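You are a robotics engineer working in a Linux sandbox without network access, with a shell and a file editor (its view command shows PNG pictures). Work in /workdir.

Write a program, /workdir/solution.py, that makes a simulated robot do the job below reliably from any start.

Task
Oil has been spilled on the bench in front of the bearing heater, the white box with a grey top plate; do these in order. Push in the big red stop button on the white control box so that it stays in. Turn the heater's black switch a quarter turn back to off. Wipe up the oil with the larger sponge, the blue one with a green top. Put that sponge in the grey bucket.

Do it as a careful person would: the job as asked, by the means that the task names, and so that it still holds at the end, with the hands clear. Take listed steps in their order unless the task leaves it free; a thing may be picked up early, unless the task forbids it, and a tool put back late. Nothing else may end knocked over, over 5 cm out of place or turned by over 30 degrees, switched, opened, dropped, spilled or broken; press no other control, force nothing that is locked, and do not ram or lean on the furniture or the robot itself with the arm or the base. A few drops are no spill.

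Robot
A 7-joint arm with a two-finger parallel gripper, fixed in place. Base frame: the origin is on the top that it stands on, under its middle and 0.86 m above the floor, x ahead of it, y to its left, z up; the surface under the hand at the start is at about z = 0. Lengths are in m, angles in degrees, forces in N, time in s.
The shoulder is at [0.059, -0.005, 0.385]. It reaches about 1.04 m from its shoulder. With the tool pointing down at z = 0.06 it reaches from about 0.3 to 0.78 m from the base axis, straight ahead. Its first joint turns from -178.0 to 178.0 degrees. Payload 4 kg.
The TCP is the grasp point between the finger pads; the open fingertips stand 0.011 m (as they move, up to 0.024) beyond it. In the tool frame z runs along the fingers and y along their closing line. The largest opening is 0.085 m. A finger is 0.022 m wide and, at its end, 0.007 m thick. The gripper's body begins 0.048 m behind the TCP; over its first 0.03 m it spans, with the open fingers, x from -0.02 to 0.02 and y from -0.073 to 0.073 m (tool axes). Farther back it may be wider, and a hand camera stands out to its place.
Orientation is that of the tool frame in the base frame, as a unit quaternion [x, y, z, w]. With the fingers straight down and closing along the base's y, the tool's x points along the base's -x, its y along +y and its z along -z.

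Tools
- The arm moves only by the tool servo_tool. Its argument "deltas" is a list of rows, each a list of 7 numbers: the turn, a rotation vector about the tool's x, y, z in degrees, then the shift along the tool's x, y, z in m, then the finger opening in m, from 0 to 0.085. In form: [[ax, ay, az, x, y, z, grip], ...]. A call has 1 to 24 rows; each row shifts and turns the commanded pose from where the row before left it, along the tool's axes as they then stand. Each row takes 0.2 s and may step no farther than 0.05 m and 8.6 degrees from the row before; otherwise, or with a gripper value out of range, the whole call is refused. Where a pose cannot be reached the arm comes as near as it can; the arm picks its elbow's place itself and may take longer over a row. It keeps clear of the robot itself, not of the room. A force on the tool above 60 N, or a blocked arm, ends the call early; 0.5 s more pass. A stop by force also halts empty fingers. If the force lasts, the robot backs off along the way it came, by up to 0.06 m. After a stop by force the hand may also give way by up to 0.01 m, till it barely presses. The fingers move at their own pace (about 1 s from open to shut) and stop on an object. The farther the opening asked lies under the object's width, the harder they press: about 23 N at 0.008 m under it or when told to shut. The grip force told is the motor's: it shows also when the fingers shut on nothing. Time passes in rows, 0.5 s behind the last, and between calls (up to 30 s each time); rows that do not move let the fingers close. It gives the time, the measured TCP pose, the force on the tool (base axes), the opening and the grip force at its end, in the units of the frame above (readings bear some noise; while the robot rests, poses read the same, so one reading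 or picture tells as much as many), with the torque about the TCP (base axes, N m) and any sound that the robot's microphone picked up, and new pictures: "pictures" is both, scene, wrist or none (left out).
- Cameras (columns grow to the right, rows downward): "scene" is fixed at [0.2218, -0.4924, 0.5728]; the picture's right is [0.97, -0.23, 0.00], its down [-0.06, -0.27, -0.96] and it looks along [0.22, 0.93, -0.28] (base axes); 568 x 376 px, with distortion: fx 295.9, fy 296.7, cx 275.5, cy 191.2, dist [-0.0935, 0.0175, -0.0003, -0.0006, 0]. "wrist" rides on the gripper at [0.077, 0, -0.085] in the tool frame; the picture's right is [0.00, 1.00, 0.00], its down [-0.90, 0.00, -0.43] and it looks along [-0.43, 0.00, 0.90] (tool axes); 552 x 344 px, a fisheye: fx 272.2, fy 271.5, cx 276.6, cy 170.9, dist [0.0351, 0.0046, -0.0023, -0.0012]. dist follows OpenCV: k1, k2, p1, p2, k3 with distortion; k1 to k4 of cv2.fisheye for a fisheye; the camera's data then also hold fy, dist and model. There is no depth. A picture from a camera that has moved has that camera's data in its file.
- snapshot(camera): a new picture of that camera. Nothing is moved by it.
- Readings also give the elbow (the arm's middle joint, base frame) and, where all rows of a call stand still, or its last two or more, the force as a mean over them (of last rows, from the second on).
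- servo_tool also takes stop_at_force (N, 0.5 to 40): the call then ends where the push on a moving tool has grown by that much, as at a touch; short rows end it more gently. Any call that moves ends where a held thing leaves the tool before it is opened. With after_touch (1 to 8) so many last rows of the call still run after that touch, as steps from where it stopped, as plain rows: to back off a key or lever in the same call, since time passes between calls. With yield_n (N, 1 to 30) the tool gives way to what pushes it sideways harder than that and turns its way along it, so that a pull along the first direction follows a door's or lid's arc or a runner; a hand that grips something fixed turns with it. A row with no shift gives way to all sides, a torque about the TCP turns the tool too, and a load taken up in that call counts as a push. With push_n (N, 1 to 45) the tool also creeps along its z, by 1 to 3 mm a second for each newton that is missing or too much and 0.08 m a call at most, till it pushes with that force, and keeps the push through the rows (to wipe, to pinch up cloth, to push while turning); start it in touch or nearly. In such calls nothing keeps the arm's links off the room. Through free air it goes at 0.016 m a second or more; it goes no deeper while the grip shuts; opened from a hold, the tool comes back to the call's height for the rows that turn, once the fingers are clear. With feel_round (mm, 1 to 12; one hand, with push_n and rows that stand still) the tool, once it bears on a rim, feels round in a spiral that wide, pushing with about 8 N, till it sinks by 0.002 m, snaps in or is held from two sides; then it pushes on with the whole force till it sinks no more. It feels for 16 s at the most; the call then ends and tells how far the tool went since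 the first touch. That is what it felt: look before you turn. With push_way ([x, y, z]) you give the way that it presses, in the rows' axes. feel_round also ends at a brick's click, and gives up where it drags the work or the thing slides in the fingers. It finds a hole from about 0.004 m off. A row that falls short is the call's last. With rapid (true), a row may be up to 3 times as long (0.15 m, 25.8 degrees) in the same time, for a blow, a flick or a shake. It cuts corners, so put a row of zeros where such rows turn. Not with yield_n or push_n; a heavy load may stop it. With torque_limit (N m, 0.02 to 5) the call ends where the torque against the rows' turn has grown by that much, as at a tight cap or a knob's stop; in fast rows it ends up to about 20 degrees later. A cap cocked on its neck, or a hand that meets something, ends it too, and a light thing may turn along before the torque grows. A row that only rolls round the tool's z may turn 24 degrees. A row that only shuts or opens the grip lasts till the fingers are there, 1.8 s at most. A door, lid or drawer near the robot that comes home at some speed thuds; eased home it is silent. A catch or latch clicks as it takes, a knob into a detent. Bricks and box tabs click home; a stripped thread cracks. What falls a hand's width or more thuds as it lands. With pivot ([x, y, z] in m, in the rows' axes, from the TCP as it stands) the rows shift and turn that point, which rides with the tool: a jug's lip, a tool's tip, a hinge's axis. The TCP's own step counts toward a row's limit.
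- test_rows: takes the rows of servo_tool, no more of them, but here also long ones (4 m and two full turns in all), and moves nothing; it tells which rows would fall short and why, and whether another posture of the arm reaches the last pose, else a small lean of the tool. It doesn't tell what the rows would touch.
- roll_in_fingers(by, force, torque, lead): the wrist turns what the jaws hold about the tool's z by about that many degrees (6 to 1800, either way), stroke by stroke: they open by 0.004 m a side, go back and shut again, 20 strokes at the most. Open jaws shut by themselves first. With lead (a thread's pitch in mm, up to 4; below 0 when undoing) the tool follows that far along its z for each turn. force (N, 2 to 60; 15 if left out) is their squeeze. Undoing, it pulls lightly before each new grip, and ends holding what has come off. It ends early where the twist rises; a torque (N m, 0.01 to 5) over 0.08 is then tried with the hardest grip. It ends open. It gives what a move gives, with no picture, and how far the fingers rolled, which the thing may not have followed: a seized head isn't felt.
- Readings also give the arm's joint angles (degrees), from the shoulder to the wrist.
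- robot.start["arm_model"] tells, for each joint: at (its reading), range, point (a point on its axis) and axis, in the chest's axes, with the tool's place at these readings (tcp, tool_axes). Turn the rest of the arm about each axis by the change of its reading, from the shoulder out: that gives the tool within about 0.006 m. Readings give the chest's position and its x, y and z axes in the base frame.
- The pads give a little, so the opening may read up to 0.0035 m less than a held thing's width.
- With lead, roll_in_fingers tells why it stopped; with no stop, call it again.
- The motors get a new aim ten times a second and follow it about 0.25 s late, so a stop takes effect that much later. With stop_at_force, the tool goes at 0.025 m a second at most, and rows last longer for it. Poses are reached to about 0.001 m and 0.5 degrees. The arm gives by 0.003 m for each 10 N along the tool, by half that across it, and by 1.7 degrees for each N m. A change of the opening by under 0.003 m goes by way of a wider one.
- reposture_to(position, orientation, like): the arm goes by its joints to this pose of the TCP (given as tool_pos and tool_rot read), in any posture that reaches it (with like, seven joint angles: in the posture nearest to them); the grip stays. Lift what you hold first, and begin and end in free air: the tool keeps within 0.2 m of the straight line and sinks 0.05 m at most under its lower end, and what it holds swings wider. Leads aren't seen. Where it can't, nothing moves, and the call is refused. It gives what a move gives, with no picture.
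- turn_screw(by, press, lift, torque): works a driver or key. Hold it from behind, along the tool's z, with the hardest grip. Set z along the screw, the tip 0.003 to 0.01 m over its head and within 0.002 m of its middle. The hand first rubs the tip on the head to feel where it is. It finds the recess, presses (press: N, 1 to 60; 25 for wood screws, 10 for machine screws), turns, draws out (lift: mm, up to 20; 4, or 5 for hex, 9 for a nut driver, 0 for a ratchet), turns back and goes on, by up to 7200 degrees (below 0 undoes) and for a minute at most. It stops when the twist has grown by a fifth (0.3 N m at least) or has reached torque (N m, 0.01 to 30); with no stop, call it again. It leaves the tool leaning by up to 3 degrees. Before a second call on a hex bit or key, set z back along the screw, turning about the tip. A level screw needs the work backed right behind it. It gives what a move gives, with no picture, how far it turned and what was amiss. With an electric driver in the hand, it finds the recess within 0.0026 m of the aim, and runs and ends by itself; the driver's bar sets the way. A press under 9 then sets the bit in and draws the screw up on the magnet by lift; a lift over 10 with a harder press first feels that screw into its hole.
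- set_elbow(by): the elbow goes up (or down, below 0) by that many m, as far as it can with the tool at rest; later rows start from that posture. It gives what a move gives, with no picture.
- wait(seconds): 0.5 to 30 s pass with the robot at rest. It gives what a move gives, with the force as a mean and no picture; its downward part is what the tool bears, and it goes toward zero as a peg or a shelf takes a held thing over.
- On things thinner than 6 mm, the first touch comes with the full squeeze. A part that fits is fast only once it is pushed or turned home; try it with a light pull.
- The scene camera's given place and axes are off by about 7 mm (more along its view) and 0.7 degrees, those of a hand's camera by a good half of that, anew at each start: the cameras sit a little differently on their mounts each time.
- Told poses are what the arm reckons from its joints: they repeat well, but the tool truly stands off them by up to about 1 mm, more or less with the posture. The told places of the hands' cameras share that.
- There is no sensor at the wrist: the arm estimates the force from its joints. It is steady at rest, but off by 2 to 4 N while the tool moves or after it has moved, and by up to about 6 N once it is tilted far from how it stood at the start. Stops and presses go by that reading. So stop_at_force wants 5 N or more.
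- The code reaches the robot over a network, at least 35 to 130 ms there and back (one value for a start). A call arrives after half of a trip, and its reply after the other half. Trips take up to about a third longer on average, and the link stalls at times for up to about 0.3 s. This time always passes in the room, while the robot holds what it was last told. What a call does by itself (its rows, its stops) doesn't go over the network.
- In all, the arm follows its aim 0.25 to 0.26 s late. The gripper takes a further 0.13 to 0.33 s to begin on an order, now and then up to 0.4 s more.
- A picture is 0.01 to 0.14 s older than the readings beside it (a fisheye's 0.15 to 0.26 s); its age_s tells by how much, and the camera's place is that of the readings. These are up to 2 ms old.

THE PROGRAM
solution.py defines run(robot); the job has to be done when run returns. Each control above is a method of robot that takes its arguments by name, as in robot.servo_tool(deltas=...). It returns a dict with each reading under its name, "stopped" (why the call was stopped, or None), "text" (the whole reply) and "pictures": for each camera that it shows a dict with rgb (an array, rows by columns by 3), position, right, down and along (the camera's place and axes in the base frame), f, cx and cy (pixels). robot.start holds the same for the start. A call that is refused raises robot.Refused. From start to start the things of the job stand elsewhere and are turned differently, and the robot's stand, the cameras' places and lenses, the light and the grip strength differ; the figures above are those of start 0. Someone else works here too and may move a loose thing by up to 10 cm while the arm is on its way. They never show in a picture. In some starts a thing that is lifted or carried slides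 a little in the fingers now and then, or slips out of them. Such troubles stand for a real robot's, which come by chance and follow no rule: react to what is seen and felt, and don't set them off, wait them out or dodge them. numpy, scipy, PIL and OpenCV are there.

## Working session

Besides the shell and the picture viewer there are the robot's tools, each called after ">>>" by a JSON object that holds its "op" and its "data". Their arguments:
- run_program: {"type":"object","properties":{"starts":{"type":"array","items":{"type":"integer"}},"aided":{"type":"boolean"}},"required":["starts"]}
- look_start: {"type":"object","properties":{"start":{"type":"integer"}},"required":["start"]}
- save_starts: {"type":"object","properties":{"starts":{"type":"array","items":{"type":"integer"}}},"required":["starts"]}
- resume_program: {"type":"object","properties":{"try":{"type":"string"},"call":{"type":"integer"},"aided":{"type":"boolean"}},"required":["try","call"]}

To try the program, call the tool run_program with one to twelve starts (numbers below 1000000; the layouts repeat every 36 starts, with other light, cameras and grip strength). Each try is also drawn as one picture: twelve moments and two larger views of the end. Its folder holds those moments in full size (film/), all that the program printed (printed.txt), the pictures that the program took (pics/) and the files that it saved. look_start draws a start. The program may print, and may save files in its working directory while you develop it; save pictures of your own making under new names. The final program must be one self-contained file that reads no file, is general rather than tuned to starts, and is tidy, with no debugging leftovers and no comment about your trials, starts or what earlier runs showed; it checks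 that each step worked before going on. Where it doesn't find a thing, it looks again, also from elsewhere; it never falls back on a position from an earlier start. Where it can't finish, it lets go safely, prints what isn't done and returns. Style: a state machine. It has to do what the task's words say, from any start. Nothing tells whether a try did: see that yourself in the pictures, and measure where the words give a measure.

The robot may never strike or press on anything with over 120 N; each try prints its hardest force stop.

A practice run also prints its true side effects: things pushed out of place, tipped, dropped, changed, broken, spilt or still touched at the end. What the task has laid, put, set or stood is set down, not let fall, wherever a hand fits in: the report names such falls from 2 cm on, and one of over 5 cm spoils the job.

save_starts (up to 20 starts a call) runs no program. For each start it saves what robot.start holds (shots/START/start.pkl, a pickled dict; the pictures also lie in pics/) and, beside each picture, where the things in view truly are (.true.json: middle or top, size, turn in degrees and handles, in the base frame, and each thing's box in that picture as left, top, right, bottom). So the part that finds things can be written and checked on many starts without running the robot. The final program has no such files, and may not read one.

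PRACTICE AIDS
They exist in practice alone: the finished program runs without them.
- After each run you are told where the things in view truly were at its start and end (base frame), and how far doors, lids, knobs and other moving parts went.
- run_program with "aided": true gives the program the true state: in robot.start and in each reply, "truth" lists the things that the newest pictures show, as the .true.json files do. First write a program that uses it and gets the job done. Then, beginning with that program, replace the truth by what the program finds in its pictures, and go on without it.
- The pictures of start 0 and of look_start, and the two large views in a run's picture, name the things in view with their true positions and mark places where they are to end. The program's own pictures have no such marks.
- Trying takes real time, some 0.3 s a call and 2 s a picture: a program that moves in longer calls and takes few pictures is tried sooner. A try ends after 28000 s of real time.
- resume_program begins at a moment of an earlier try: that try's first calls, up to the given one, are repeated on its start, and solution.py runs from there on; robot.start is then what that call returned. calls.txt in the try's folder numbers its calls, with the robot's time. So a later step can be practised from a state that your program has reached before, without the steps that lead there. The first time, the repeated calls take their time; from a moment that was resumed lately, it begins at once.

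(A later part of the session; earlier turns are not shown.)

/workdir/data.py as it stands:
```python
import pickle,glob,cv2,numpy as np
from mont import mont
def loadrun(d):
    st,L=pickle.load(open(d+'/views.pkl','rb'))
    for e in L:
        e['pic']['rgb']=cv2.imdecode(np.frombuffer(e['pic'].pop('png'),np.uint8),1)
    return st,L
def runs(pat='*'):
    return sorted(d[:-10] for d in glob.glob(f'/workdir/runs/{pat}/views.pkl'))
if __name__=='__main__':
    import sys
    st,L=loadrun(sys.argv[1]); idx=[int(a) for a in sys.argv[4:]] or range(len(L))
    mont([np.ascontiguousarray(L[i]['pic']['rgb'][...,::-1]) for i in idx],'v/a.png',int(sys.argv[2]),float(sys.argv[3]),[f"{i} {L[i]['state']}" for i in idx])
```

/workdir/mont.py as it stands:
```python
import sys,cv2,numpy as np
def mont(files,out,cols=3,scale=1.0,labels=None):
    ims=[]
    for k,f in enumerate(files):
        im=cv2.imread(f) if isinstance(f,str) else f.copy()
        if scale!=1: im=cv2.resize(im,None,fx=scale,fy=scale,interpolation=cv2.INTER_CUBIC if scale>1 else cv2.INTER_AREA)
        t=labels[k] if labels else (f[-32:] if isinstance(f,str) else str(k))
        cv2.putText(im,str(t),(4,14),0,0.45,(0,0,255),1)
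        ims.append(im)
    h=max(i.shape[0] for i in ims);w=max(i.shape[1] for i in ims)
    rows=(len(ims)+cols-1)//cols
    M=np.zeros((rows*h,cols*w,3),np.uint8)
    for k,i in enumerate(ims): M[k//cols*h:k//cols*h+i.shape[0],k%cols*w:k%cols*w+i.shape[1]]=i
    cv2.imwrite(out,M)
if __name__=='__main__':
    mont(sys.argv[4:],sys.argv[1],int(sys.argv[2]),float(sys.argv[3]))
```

>>> {"op": "run_program", "data": {"starts": [39,41,42,45,48,62,65,67,68,71], "aided": true}}

```text
start 39: the program ran to its end; ended at 153 s after 91 calls; force stops 0; side effects: none; picture: runs/012_start39/film.png
truly, at the start (base frame, m): cell stop button middle [0.706, -0.013, 0.075], slid to 0.0 (shut 0.0, open 0.006); heater switch middle [0.744, 0.165, 0.045], turned to 90.0 degrees (shut 0.0, open 90.0); cleaning sponge middle [0.549, 0.384, 0.016]; bucket middle [0.284, 0.33, 0.133], turned -44.0 degrees; bucket handle middle [0.192, 0.234, 0.238], turned to 93.0 degrees (shut 93.0, open -93.0); oiling sponge middle [0.447, 0.009, 0.015]; reset button middle [0.67, -0.082, 0.075], slid to -0.0 (shut 0.0, open 0.004); dowel pin middle [0.354, 0.071, 0.028], turned -45.0 degrees
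truly, at the end (base frame, m): cell stop button middle [0.711, -0.017, 0.075], slid to 0.006 (shut 0.0, open 0.006); heater switch middle [0.744, 0.165, 0.045], turned to -0.0 degrees (shut 0.0, open 90.0); cleaning sponge middle [0.3, 0.333, 0.02]; bucket middle [0.284, 0.33, 0.133], turned -44.0 degrees; bucket handle middle [0.192, 0.234, 0.238], turned to 93.0 degrees (shut 93.0, open -93.0); dowel pin middle [0.262, 0.021, 0.036], turned -45.0 degrees
truly, parts that move: cell stop button slides from 0 (shut) to 6 (open) mm: 0 at the start, 0 to 6 on the way, 6 at the end; heater switch turns from 0 (shut) to 90 (open) degrees: 90 at the start, -0 to 90 on the way, -0 at the end; bucket handle turns from 93 (shut) to -93 (open) degrees: 93 at the start, 93 to 93 on the way, 93 at the end; reset button slides from 0 (shut) to 4 (open) mm: -0 at the start, -0 to -0 on the way, -0 at the end; bench scale tare button slides from 0 (shut) to 2 (open) mm: -0 at the start, -0 to -0 on the way, -0 at the end; gauge lifting handle slides from 0 (shut) to 42 (open) mm: -0 at the start, -0 to -0 on the way, -0 at the end; degreaser spray bottle trigger turns from 0 (shut) to 20 (open) degrees: -0 at the start, -0 to -0 on the way, -0 at the end; middle bench drawer slides from 0 (shut) to 380 (open) mm: 0 at the start, 0 to 0 on the way, 0 at the end
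The stop button stands 6.4 mm deeper; heard: click.
The switch points to 49.9 degrees.
The switch points to -0.0 degrees.
The job is done.
survey press_button find_switch turn_switch turn_switch pick_sponge wipe check_bench put_in_bucket check_bucket

start 41: the program ran to its end; ended at 131 s after 81 calls; force stops 0; side effects: none; picture: runs/012_start41/film.png
truly, at the start (base frame, m): cell stop button middle [0.671, -0.049, 0.075], slid to 0.0 (shut 0.0, open 0.006); heater switch middle [0.708, 0.129, 0.045], turned to 90.0 degrees (shut 0.0, open 90.0); cleaning sponge middle [0.539, -0.001, 0.016]; bucket middle [0.373, 0.313, 0.133], turned -118.0 degrees; bucket handle middle [0.255, 0.375, 0.238], turned to 93.0 degrees (shut 93.0, open -93.0)
truly, at the end (base frame, m): cell stop button middle [0.675, -0.053, 0.075], slid to 0.006 (shut 0.0, open 0.006); heater switch middle [0.708, 0.129, 0.045], turned to -0.0 degrees (shut 0.0, open 90.0); cleaning sponge middle [0.379, 0.3, 0.02]; bucket middle [0.373, 0.313, 0.133], turned -118.0 degrees; bucket handle middle [0.255, 0.375, 0.238], turned to 93.0 degrees (shut 93.0, open -93.0); dowel pin middle [0.318, 0.035, 0.028], turned -45.0 degrees; dowel pin middle [0.258, 0.018, 0.036], turned -45.0 degrees
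truly, parts that move: cell stop button slides from 0 (shut) to 6 (open) mm: 0 at the start, 0 to 6 on the way, 6 at the end; heater switch turns from 0 (shut) to 90 (open) degrees: 90 at the start, -0 to 90 on the way, -0 at the end; bucket handle turns from 93 (shut) to -93 (open) degrees: 93 at the start, 93 to 93 on the way, 93 at the end; reset button slides from 0 (shut) to 4 (open) mm: -0 at the start, -0 to -0 on the way, -0 at the end; bench scale tare button slides from 0 (shut) to 2 (open) mm: -0 at the start, -0 to -0 on the way, -0 at the end; gauge lifting handle slides from 0 (shut) to 42 (open) mm: -0 at the start, -0 to -0 on the way, -0 at the end; degreaser spray bottle trigger turns from 0 (shut) to 20 (open) degrees: -0 at the start, -0 to -0 on the way, -0 at the end
The stop button stands 5.7 mm deeper; heard: click.
The switch points to -0.0 degrees.
The job is done.
survey press_button find_switch turn_switch pick_sponge wipe check_bench put_in_bucket check_bucket

start 42: the program ran to its end; ended at 133 s after 83 calls; force stops 0; side effects: none; picture: runs/012_start42/film.png
truly, at the start (base frame, m): cell stop button middle [0.636, -0.084, 0.075], slid to 0.0 (shut 0.0, open 0.006); heater switch middle [0.673, 0.094, 0.045], turned to 90.0 degrees (shut 0.0, open 90.0); cleaning sponge middle [0.541, -0.006, 0.016]; bucket middle [0.3, 0.254, 0.133], turned 144.0 degrees; bucket handle middle [0.379, 0.361, 0.238], turned to 93.0 degrees (shut 93.0, open -93.0)
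truly, at the end (base frame, m): cell stop button middle [0.64, -0.088, 0.075], slid to 0.006 (shut 0.0, open 0.006); heater switch middle [0.673, 0.094, 0.045], turned to 0.0 degrees (shut 0.0, open 90.0); cleaning sponge middle [0.313, 0.261, 0.02]; bucket middle [0.3, 0.254, 0.133], turned 144.0 degrees; bucket handle middle [0.379, 0.361, 0.238], turned to 93.0 degrees (shut 93.0, open -93.0)
truly, parts that move: cell stop button slides from 0 (shut) to 6 (open) mm: 0 at the start, 0 to 6 on the way, 6 at the end; heater switch turns from 0 (shut) to 90 (open) degrees: 90 at the start, -0 to 90 on the way, 0 at the end; bucket handle turns from 93 (shut) to -93 (open) degrees: 93 at the start, 93 to 93 on the way, 93 at the end; reset button slides from 0 (shut) to 4 (open) mm: -0 at the start, -0 to -0 on the way, -0 at the end; bench scale tare button slides from 0 (shut) to 2 (open) mm: -0 at the start, -0 to -0 on the way, -0 at the end; gauge lifting handle slides from 0 (shut) to 42 (open) mm: -0 at the start, -0 to -0 on the way, -0 at the end; degreaser spray bottle trigger turns from 0 (shut) to 20 (open) degrees: -0 at the start, -0 to -0 on the way, -0 at the end; middle bench drawer slides from 0 (shut) to 380 (open) mm: 0 at the start, 0 to 0 on the way, 0 at the end
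The stop button stands 5.7 mm deeper; heard: click.
The switch points to 0.0 degrees.
The job is done.
survey press_button find_switch turn_switch pick_sponge wipe check_bench put_in_bucket check_bucket

start 45: the program ran to its end; ended at 149 s after 91 calls; force stops 0; side effects: none; picture: runs/012_start45/film.png
truly, at the start (base frame, m): cell stop button middle [0.671, -0.049, 0.075], slid to 0.0 (shut 0.0, open 0.006); heater switch middle [0.708, 0.129, 0.045], turned to 90.0 degrees (shut 0.0, open 90.0); cleaning sponge middle [0.549, 0.104, 0.016]; bucket middle [0.441, 0.38, 0.133], turned -116.0 degrees; bucket handle middle [0.321, 0.437, 0.238], turned to 93.0 degrees (shut 93.0, open -93.0)
truly, at the end (base frame, m): cell stop button middle [0.675, -0.053, 0.075], slid to 0.006 (shut 0.0, open 0.006); heater switch middle [0.708, 0.129, 0.045], turned to -0.0 degrees (shut 0.0, open 90.0); cleaning sponge middle [0.442, 0.372, 0.02]; bucket middle [0.441, 0.38, 0.133], turned -116.0 degrees; bucket handle middle [0.321, 0.437, 0.238], turned to 93.0 degrees (shut 93.0, open -93.0)
truly, parts that move: cell stop button slides from 0 (shut) to 6 (open) mm: 0 at the start, 0 to 6 on the way, 6 at the end; heater switch turns from 0 (shut) to 90 (open) degrees: 90 at the start, -0 to 90 on the way, -0 at the end; bucket handle turns from 93 (shut) to -93 (open) degrees: 93 at the start, 93 to 93 on the way, 93 at the end; reset button slides from 0 (shut) to 4 (open) mm: -0 at the start, -0 to -0 on the way, -0 at the end; bench scale tare button slides from 0 (shut) to 2 (open) mm: -0 at the start, -0 to -0 on the way, -0 at the end; gauge lifting handle slides from 0 (shut) to 42 (open) mm: -0 at the start, -0 to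 -0 on the way, -0 at the end; degreaser spray bottle trigger turns from 0 (shut) to 20 (open) degrees: -0 at the start, -0 to -0 on the way, -0 at the end
The stop button stands 5.7 mm deeper; heard: click.
The switch points to 51.2 degrees.
The switch points to -0.0 degrees.
The job is done.
survey press_button find_switch turn_switch turn_switch pick_sponge wipe check_bench put_in_bucket check_bucket

start 48: the program ran to its end; ended at 145 s after 91 calls; force stops 0; side effects: none; picture: runs/012_start48/film.png
truly, at the start (base frame, m): cell stop button middle [0.706, -0.013, 0.075], slid to 0.0 (shut 0.0, open 0.006); heater switch middle [0.744, 0.165, 0.045], turned to 90.0 degrees (shut 0.0, open 90.0); cleaning sponge middle [0.524, 0.097, 0.016]; bucket middle [0.468, 0.406, 0.133], turned 133.0 degrees
truly, at the end (base frame, m): cell stop button middle [0.711, -0.017, 0.075], slid to 0.006 (shut 0.0, open 0.006); heater switch middle [0.744, 0.165, 0.045], turned to -0.0 degrees (shut 0.0, open 90.0); cleaning sponge middle [0.475, 0.419, 0.02]; bucket middle [0.468, 0.406, 0.133], turned 133.0 degrees; bucket handle middle [0.565, 0.497, 0.238], turned to 93.0 degrees (shut 93.0, open -93.0)
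truly, parts that move: cell stop button slides from 0 (shut) to 6 (open) mm: 0 at the start, 0 to 6 on the way, 6 at the end; heater switch turns from 0 (shut) to 90 (open) degrees: 90 at the start, -0 to 90 on the way, -0 at the end; reset button slides from 0 (shut) to 4 (open) mm: -0 at the start, -0 to -0 on the way, -0 at the end; bench scale tare button slides from 0 (shut) to 2 (open) mm: -0 at the start, -0 to -0 on the way, -0 at the end; gauge lifting handle slides from 0 (shut) to 42 (open) mm: -0 at the start, -0 to -0 on the way, -0 at the end; degreaser spray bottle trigger turns from 0 (shut) to 20 (open) degrees: -0 at the start, -0 to -0 on the way, -0 at the end; bucket handle turns from 93 (shut) to -93 (open) degrees: 93 at the start, 93 to 93 on the way, 93 at the end
The stop button stands 6.4 mm deeper; heard: click.
The switch points to 51.2 degrees.
The switch points to -0.0 degrees.
The job is done.
survey press_button find_switch turn_switch turn_switch pick_sponge wipe check_bench put_in_bucket check_bucket

start 62: the program ran to its end; ended at 138 s after 89 calls; force stops 0; side effects: none; picture: runs/012_start62/film.png
truly, at the start (base frame, m): cell stop button middle [0.671, -0.049, 0.075], slid to 0.0 (shut 0.0, open 0.006); heater switch middle [0.708, 0.129, 0.045], turned to 90.0 degrees (shut 0.0, open 90.0); cleaning sponge middle [0.551, 0.166, 0.016]; bucket middle [0.41, 0.371, 0.133], turned -153.0 degrees; bucket handle middle [0.351, 0.489, 0.238], turned to 93.0 degrees (shut 93.0, open -93.0)
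truly, at the end (base frame, m): cell stop button middle [0.675, -0.053, 0.075], slid to 0.006 (shut 0.0, open 0.006); heater switch middle [0.708, 0.129, 0.045], turned to -0.0 degrees (shut 0.0, open 90.0); cleaning sponge middle [0.411, 0.365, 0.02]; bucket middle [0.41, 0.371, 0.133], turned -153.0 degrees; bucket handle middle [0.351, 0.489, 0.238], turned to 93.0 degrees (shut 93.0, open -93.0)
truly, parts that move: cell stop button slides from 0 (shut) to 6 (open) mm: 0 at the start, 0 to 6 on the way, 6 at the end; heater switch turns from 0 (shut) to 90 (open) degrees: 90 at the start, -0 to 90 on the way, -0 at the end; bucket handle turns from 93 (shut) to -93 (open) degrees: 93 at the start, 93 to 93 on the way, 93 at the end; reset button slides from 0 (shut) to 4 (open) mm: -0 at the start, -0 to -0 on the way, -0 at the end; bench scale tare button slides from 0 (shut) to 2 (open) mm: -0 at the start, -0 to -0 on the way, -0 at the end; gauge lifting handle slides from 0 (shut) to 42 (open) mm: -0 at the start, -0 to -0 on the way, -0 at the end; degreaser spray bottle trigger turns from 0 (shut) to 20 (open) degrees: -0 at the start, -0 to -0 on the way, -0 at the end; marker start button slides from 0 (shut) to 4 (open) mm: -0 at the start, -0 to -0 on the way, -0 at the end
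The stop button stands 5.7 mm deeper; heard: click.
The switch points to 51.5 degrees.
The switch points to -0.0 degrees.
The job is done.
survey press_button find_switch turn_switch turn_switch pick_sponge wipe check_bench put_in_bucket check_bucket

start 65: the program ran to its end; ended at 168 s after 108 calls; force stops 0; side effects: none; picture: runs/012_start65/film.png
truly, at the start (base frame, m): cell stop button middle [0.706, -0.013, 0.075], slid to 0.0 (shut 0.0, open 0.006); heater switch middle [0.744, 0.164, 0.045], turned to 90.0 degrees (shut 0.0, open 90.0); cleaning sponge middle [0.664, 0.18, 0.016]; bucket middle [0.368, 0.338, 0.133], turned 64.0 degrees; bucket handle middle [0.487, 0.279, 0.238], turned to 93.0 degrees (shut 93.0, open -93.0)
truly, at the end (base frame, m): cell stop button middle [0.711, -0.018, 0.075], slid to 0.006 (shut 0.0, open 0.006); heater switch middle [0.744, 0.164, 0.045], turned to 0.0 degrees (shut 0.0, open 90.0); cleaning sponge middle [0.383, 0.346, 0.02]; bucket middle [0.368, 0.338, 0.133], turned 64.0 degrees; bucket handle middle [0.487, 0.279, 0.238], turned to 93.0 degrees (shut 93.0, open -93.0)
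truly, parts that move: cell stop button slides from 0 (shut) to 6 (open) mm: 0 at the start, 0 to 6 on the way, 6 at the end; heater switch turns from 0 (shut) to 90 (open) degrees: 90 at the start, -0 to 90 on the way, 0 at the end; bucket handle turns from 93 (shut) to -93 (open) degrees: 93 at the start, 93 to 93 on the way, 93 at the end; reset button slides from 0 (shut) to 4 (open) mm: -0 at the start, -0 to -0 on the way, -0 at the end; bench scale tare button slides from 0 (shut) to 2 (open) mm: -0 at the start, -0 to -0 on the way, -0 at the end; gauge lifting handle slides from 0 (shut) to 42 (open) mm: -0 at the start, -0 to -0 on the way, -0 at the end; degreaser spray bottle trigger turns from 0 (shut) to 20 (open) degrees: -0 at the start, -0 to -0 on the way, -0 at the end; middle bench drawer slides from 0 (shut) to 380 (open) mm: 0 at the start, 0 to 0 on the way, 0 at the end
The stop button stands 7.1 mm deeper; heard: click.
The switch points to 0.0 degrees.
The job is done.
survey press_button find_switch pick_sponge park_sponge find_switch turn_switch pick_sponge wipe check_bench put_in_bucket check_bucket

start 67: the program ran to its end; ended at 153 s after 90 calls; force stops 0; side effects: none; picture: runs/012_start67/film.png
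truly, at the start (base frame, m): cell stop button middle [0.671, -0.049, 0.075], slid to 0.0 (shut 0.0, open 0.006); heater switch middle [0.708, 0.129, 0.045], turned to 90.0 degrees (shut 0.0, open 90.0); cleaning sponge middle [0.624, -0.015, 0.016]; bucket middle [0.4, 0.359, 0.133], turned 14.0 degrees; degreaser spray bottle trigger middle [0.411, -0.381, 0.18], turned to -0.0 degrees (shut 0.0, open 20.0)
truly, at the end (base frame, m): cell stop button middle [0.675, -0.053, 0.075], slid to 0.006 (shut 0.0, open 0.006); heater switch middle [0.708, 0.129, 0.045], turned to -0.0 degrees (shut 0.0, open 90.0); cleaning sponge middle [0.412, 0.368, 0.02]; bucket middle [0.4, 0.359, 0.133], turned 14.0 degrees; bucket handle middle [0.432, 0.231, 0.238], turned to 93.0 degrees (shut 93.0, open -93.0)
truly, parts that move: cell stop button slides from 0 (shut) to 6 (open) mm: 0 at the start, 0 to 6 on the way, 6 at the end; heater switch turns from 0 (shut) to 90 (open) degrees: 90 at the start, -0 to 90 on the way, -0 at the end; degreaser spray bottle trigger turns from 0 (shut) to 20 (open) degrees: -0 at the start, -0 to -0 on the way, -0 at the end; bucket handle turns from 93 (shut) to -93 (open) degrees: 93 at the start, 93 to 93 on the way, 93 at the end; reset button slides from 0 (shut) to 4 (open) mm: -0 at the start, -0 to -0 on the way, -0 at the end; bench scale tare button slides from 0 (shut) to 2 (open) mm: -0 at the start, -0 to -0 on the way, -0 at the end; gauge lifting handle slides from 0 (shut) to 42 (open) mm: -0 at the start, -0 to -0 on the way, -0 at the end
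The stop button stands 5.7 mm deeper; heard: click.
The switch points to 51.8 degrees.
The switch points to -0.0 degrees.
The job is done.
survey press_button find_switch turn_switch turn_switch pick_sponge wipe check_bench put_in_bucket check_bucket

start 68: the program ran to its end; ended at 158 s after 92 calls; force stops 0; side effects: none; picture: runs/012_start68/film.png
truly, at the start (base frame, m): cell stop button middle [0.671, -0.049, 0.075], slid to 0.0 (shut 0.0, open 0.006); heater switch middle [0.708, 0.129, 0.045], turned to 90.0 degrees (shut 0.0, open 90.0); cleaning sponge middle [0.636, -0.021, 0.016]; bucket middle [0.341, 0.361, 0.133], turned 133.0 degrees
truly, at the end (base frame, m): cell stop button middle [0.675, -0.053, 0.075], slid to 0.006 (shut 0.0, open 0.006); heater switch middle [0.708, 0.129, 0.045], turned to 0.0 degrees (shut 0.0, open 90.0); cleaning sponge middle [0.348, 0.364, 0.02]; bucket middle [0.341, 0.361, 0.133], turned 133.0 degrees; bucket handle middle [0.438, 0.451, 0.238], turned to 93.0 degrees (shut 93.0, open -93.0)
truly, parts that move: cell stop button slides from 0 (shut) to 6 (open) mm: 0 at the start, 0 to 6 on the way, 6 at the end; heater switch turns from 0 (shut) to 90 (open) degrees: 90 at the start, -0 to 90 on the way, 0 at the end; bucket handle turns from 93 (shut) to -93 (open) degrees: 93 at the start, 93 to 93 on the way, 93 at the end; reset button slides from 0 (shut) to 4 (open) mm: -0 at the start, -0 to -0 on the way, -0 at the end; bench scale tare button slides from 0 (shut) to 2 (open) mm: -0 at the start, -0 to -0 on the way, -0 at the end; gauge lifting handle slides from 0 (shut) to 42 (open) mm: -0 at the start, -0 to -0 on the way, -0 at the end; degreaser spray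 bottle trigger turns from 0 (shut) to 20 (open) degrees: -0 at the start, -0 to -0 on the way, -0 at the end; middle bench drawer slides from 0 (shut) to 380 (open) mm: 0 at the start, 0 to 0 on the way, 0 at the end
The stop button stands 5.7 mm deeper; heard: click.
The switch points to 52.2 degrees.
The switch points to 0.0 degrees.
The job is done.
survey press_button find_switch turn_switch turn_switch pick_sponge wipe check_bench put_in_bucket check_bucket

start 71: the program ran to its end; ended at 164 s after 92 calls; force stops 0; side effects: none; picture: runs/012_start71/film.png
truly, at the start (base frame, m): cell stop button middle [0.706, -0.013, 0.075], slid to 0.0 (shut 0.0, open 0.006); heater switch middle [0.744, 0.164, 0.045], turned to 90.0 degrees (shut 0.0, open 90.0); cleaning sponge middle [0.618, 0.096, 0.016]; bucket middle [0.433, 0.377, 0.133], turned 29.0 degrees; degreaser spray bottle trigger middle [0.446, -0.346, 0.18], turned to -0.0 degrees (shut 0.0, open 20.0)
truly, at the end (base frame, m): cell stop button middle [0.711, -0.018, 0.075], slid to 0.006 (shut 0.0, open 0.006); heater switch middle [0.744, 0.164, 0.045], turned to -0.0 degrees (shut 0.0, open 90.0); cleaning sponge middle [0.44, 0.392, 0.02]; bucket middle [0.433, 0.377, 0.133], turned 29.0 degrees; bucket handle middle [0.498, 0.261, 0.238], turned to 93.0 degrees (shut 93.0, open -93.0)
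truly, parts that move: cell stop button slides from 0 (shut) to 6 (open) mm: 0 at the start, 0 to 6 on the way, 6 at the end; heater switch turns from 0 (shut) to 90 (open) degrees: 90 at the start, -0 to 90 on the way, -0 at the end; degreaser spray bottle trigger turns from 0 (shut) to 20 (open) degrees: -0 at the start, -0 to -0 on the way, -0 at the end; bucket handle turns from 93 (shut) to -93 (open) degrees: 93 at the start, 93 to 93 on the way, 93 at the end; reset button slides from 0 (shut) to 4 (open) mm: -0 at the start, -0 to -0 on the way, -0 at the end; bench scale tare button slides from 0 (shut) to 2 (open) mm: -0 at the start, -0 to -0 on the way, -0 at the end; gauge lifting handle slides from 0 (shut) to 42 (open) mm: -0 at the start, -0 to -0 on the way, -0 at the end
The stop button stands 7.1 mm deeper; heard: click.
The switch points to 50.6 degrees.
The switch points to -0.0 degrees.
The job is done.
survey press_button find_switch turn_switch turn_switch pick_sponge wipe check_bench put_in_bucket check_bucket
```

```bash
cd /workdir && cat > t9.py <<'E'
from data import *; from cam import *
import re
ims=[];lab=[]
for d in runs():
    st,L=loadrun(d)
    pre=[e['truth']['cleaning sponge']['centre'] for e in L if not e['held']][:9]
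    held=[e for e in L if e['held']]
    from scipy.spatial.transform import Rotation as R
    rel=np.array([(np.array(e['truth']['cleaning sponge']['centre'])-e['pos'])@R.from_quat(e['rot']).as_matrix() for e in held])
    gf=[float(m) for m in re.findall(r'(?:wipe|check_bench) .* gf=([\d.]+)',open(d+'/log.txt').read())]
    print(d[-12:],'moved %.3f'%np.ptp(np.array(pre),axis=0).max(),'inhand',np.round(rel[0]*1000),np.round(np.ptp(rel,axis=0)*1000),'gf',min(gf),max(gf))
    ims.append(np.ascontiguousarray(L[1]['pic']['rgb'][...,::-1])); lab.append(d[-8:])
mont(ims,'v/a.png',4,0.8,lab)
E
python3 t9.py
```

```text
s/009_start0 moved 0.000 inhand [ 0. -0. 22.] [1. 1. 1.] gf 6.4 8.8
s/009_start2 moved 0.000 inhand [-0.  0. 24.] [1. 1. 0.] gf 6.0 9.0
/010_start10 moved 0.000 inhand [-1.  0. 22.] [1. 0. 1.] gf 6.3 9.4
/010_start15 moved 0.000 inhand [-2.  0. 23.] [0. 1. 1.] gf 6.8 9.0
/010_start20 moved 0.000 inhand [-1.  0. 22.] [1. 0. 0.] gf 6.6 9.3
/010_start21 moved 0.000 inhand [11.  1. 26.] [1. 1. 0.] gf 6.4 8.3
/010_start23 moved 0.000 inhand [ 0. -0. 22.] [1. 0. 1.] gf 6.9 9.1
/010_start33 moved 0.000 inhand [10.  0. 24.] [0. 0. 1.] gf 6.8 9.0
/011_start38 moved 0.000 inhand [ 1. -0. 23.] [2. 1. 1.] gf 6.4 10.1
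/012_start39 moved 0.000 inhand [-0.  0. 21.] [0. 1. 1.] gf 6.8 8.3
/012_start41 moved 0.000 inhand [-1. -0. 21.] [0. 1. 1.] gf 6.6 8.5
/012_start42 moved 0.000 inhand [-1.  0. 20.] [1. 0. 1.] gf 7.0 9.3
/012_start45 moved 0.000 inhand [-2. -0. 21.] [0. 1. 1.] gf 6.6 9.3
/012_start48 moved 0.000 inhand [-1.  1. 23.] [1. 1. 0.] gf 6.2 8.8
/012_start62 moved 0.000 inhand [-1. -0. 23.] [0. 1. 1.] gf 6.7 9.0
/012_start65 moved 0.000 inhand [ 1. -0. 21.] [1. 1. 1.] gf 6.4 8.4
/012_start67 moved 0.000 inhand [-2.  0. 22.] [1. 0. 1.] gf 6.9 9.3
/012_start68 moved 0.000 inhand [-2. -0. 20.] [0. 1. 1.] gf 7.0 9.6
/012_start71 moved 0.000 inhand [-1. -1. 21.] [0. 1. 1.] gf 6.8 8.6
```

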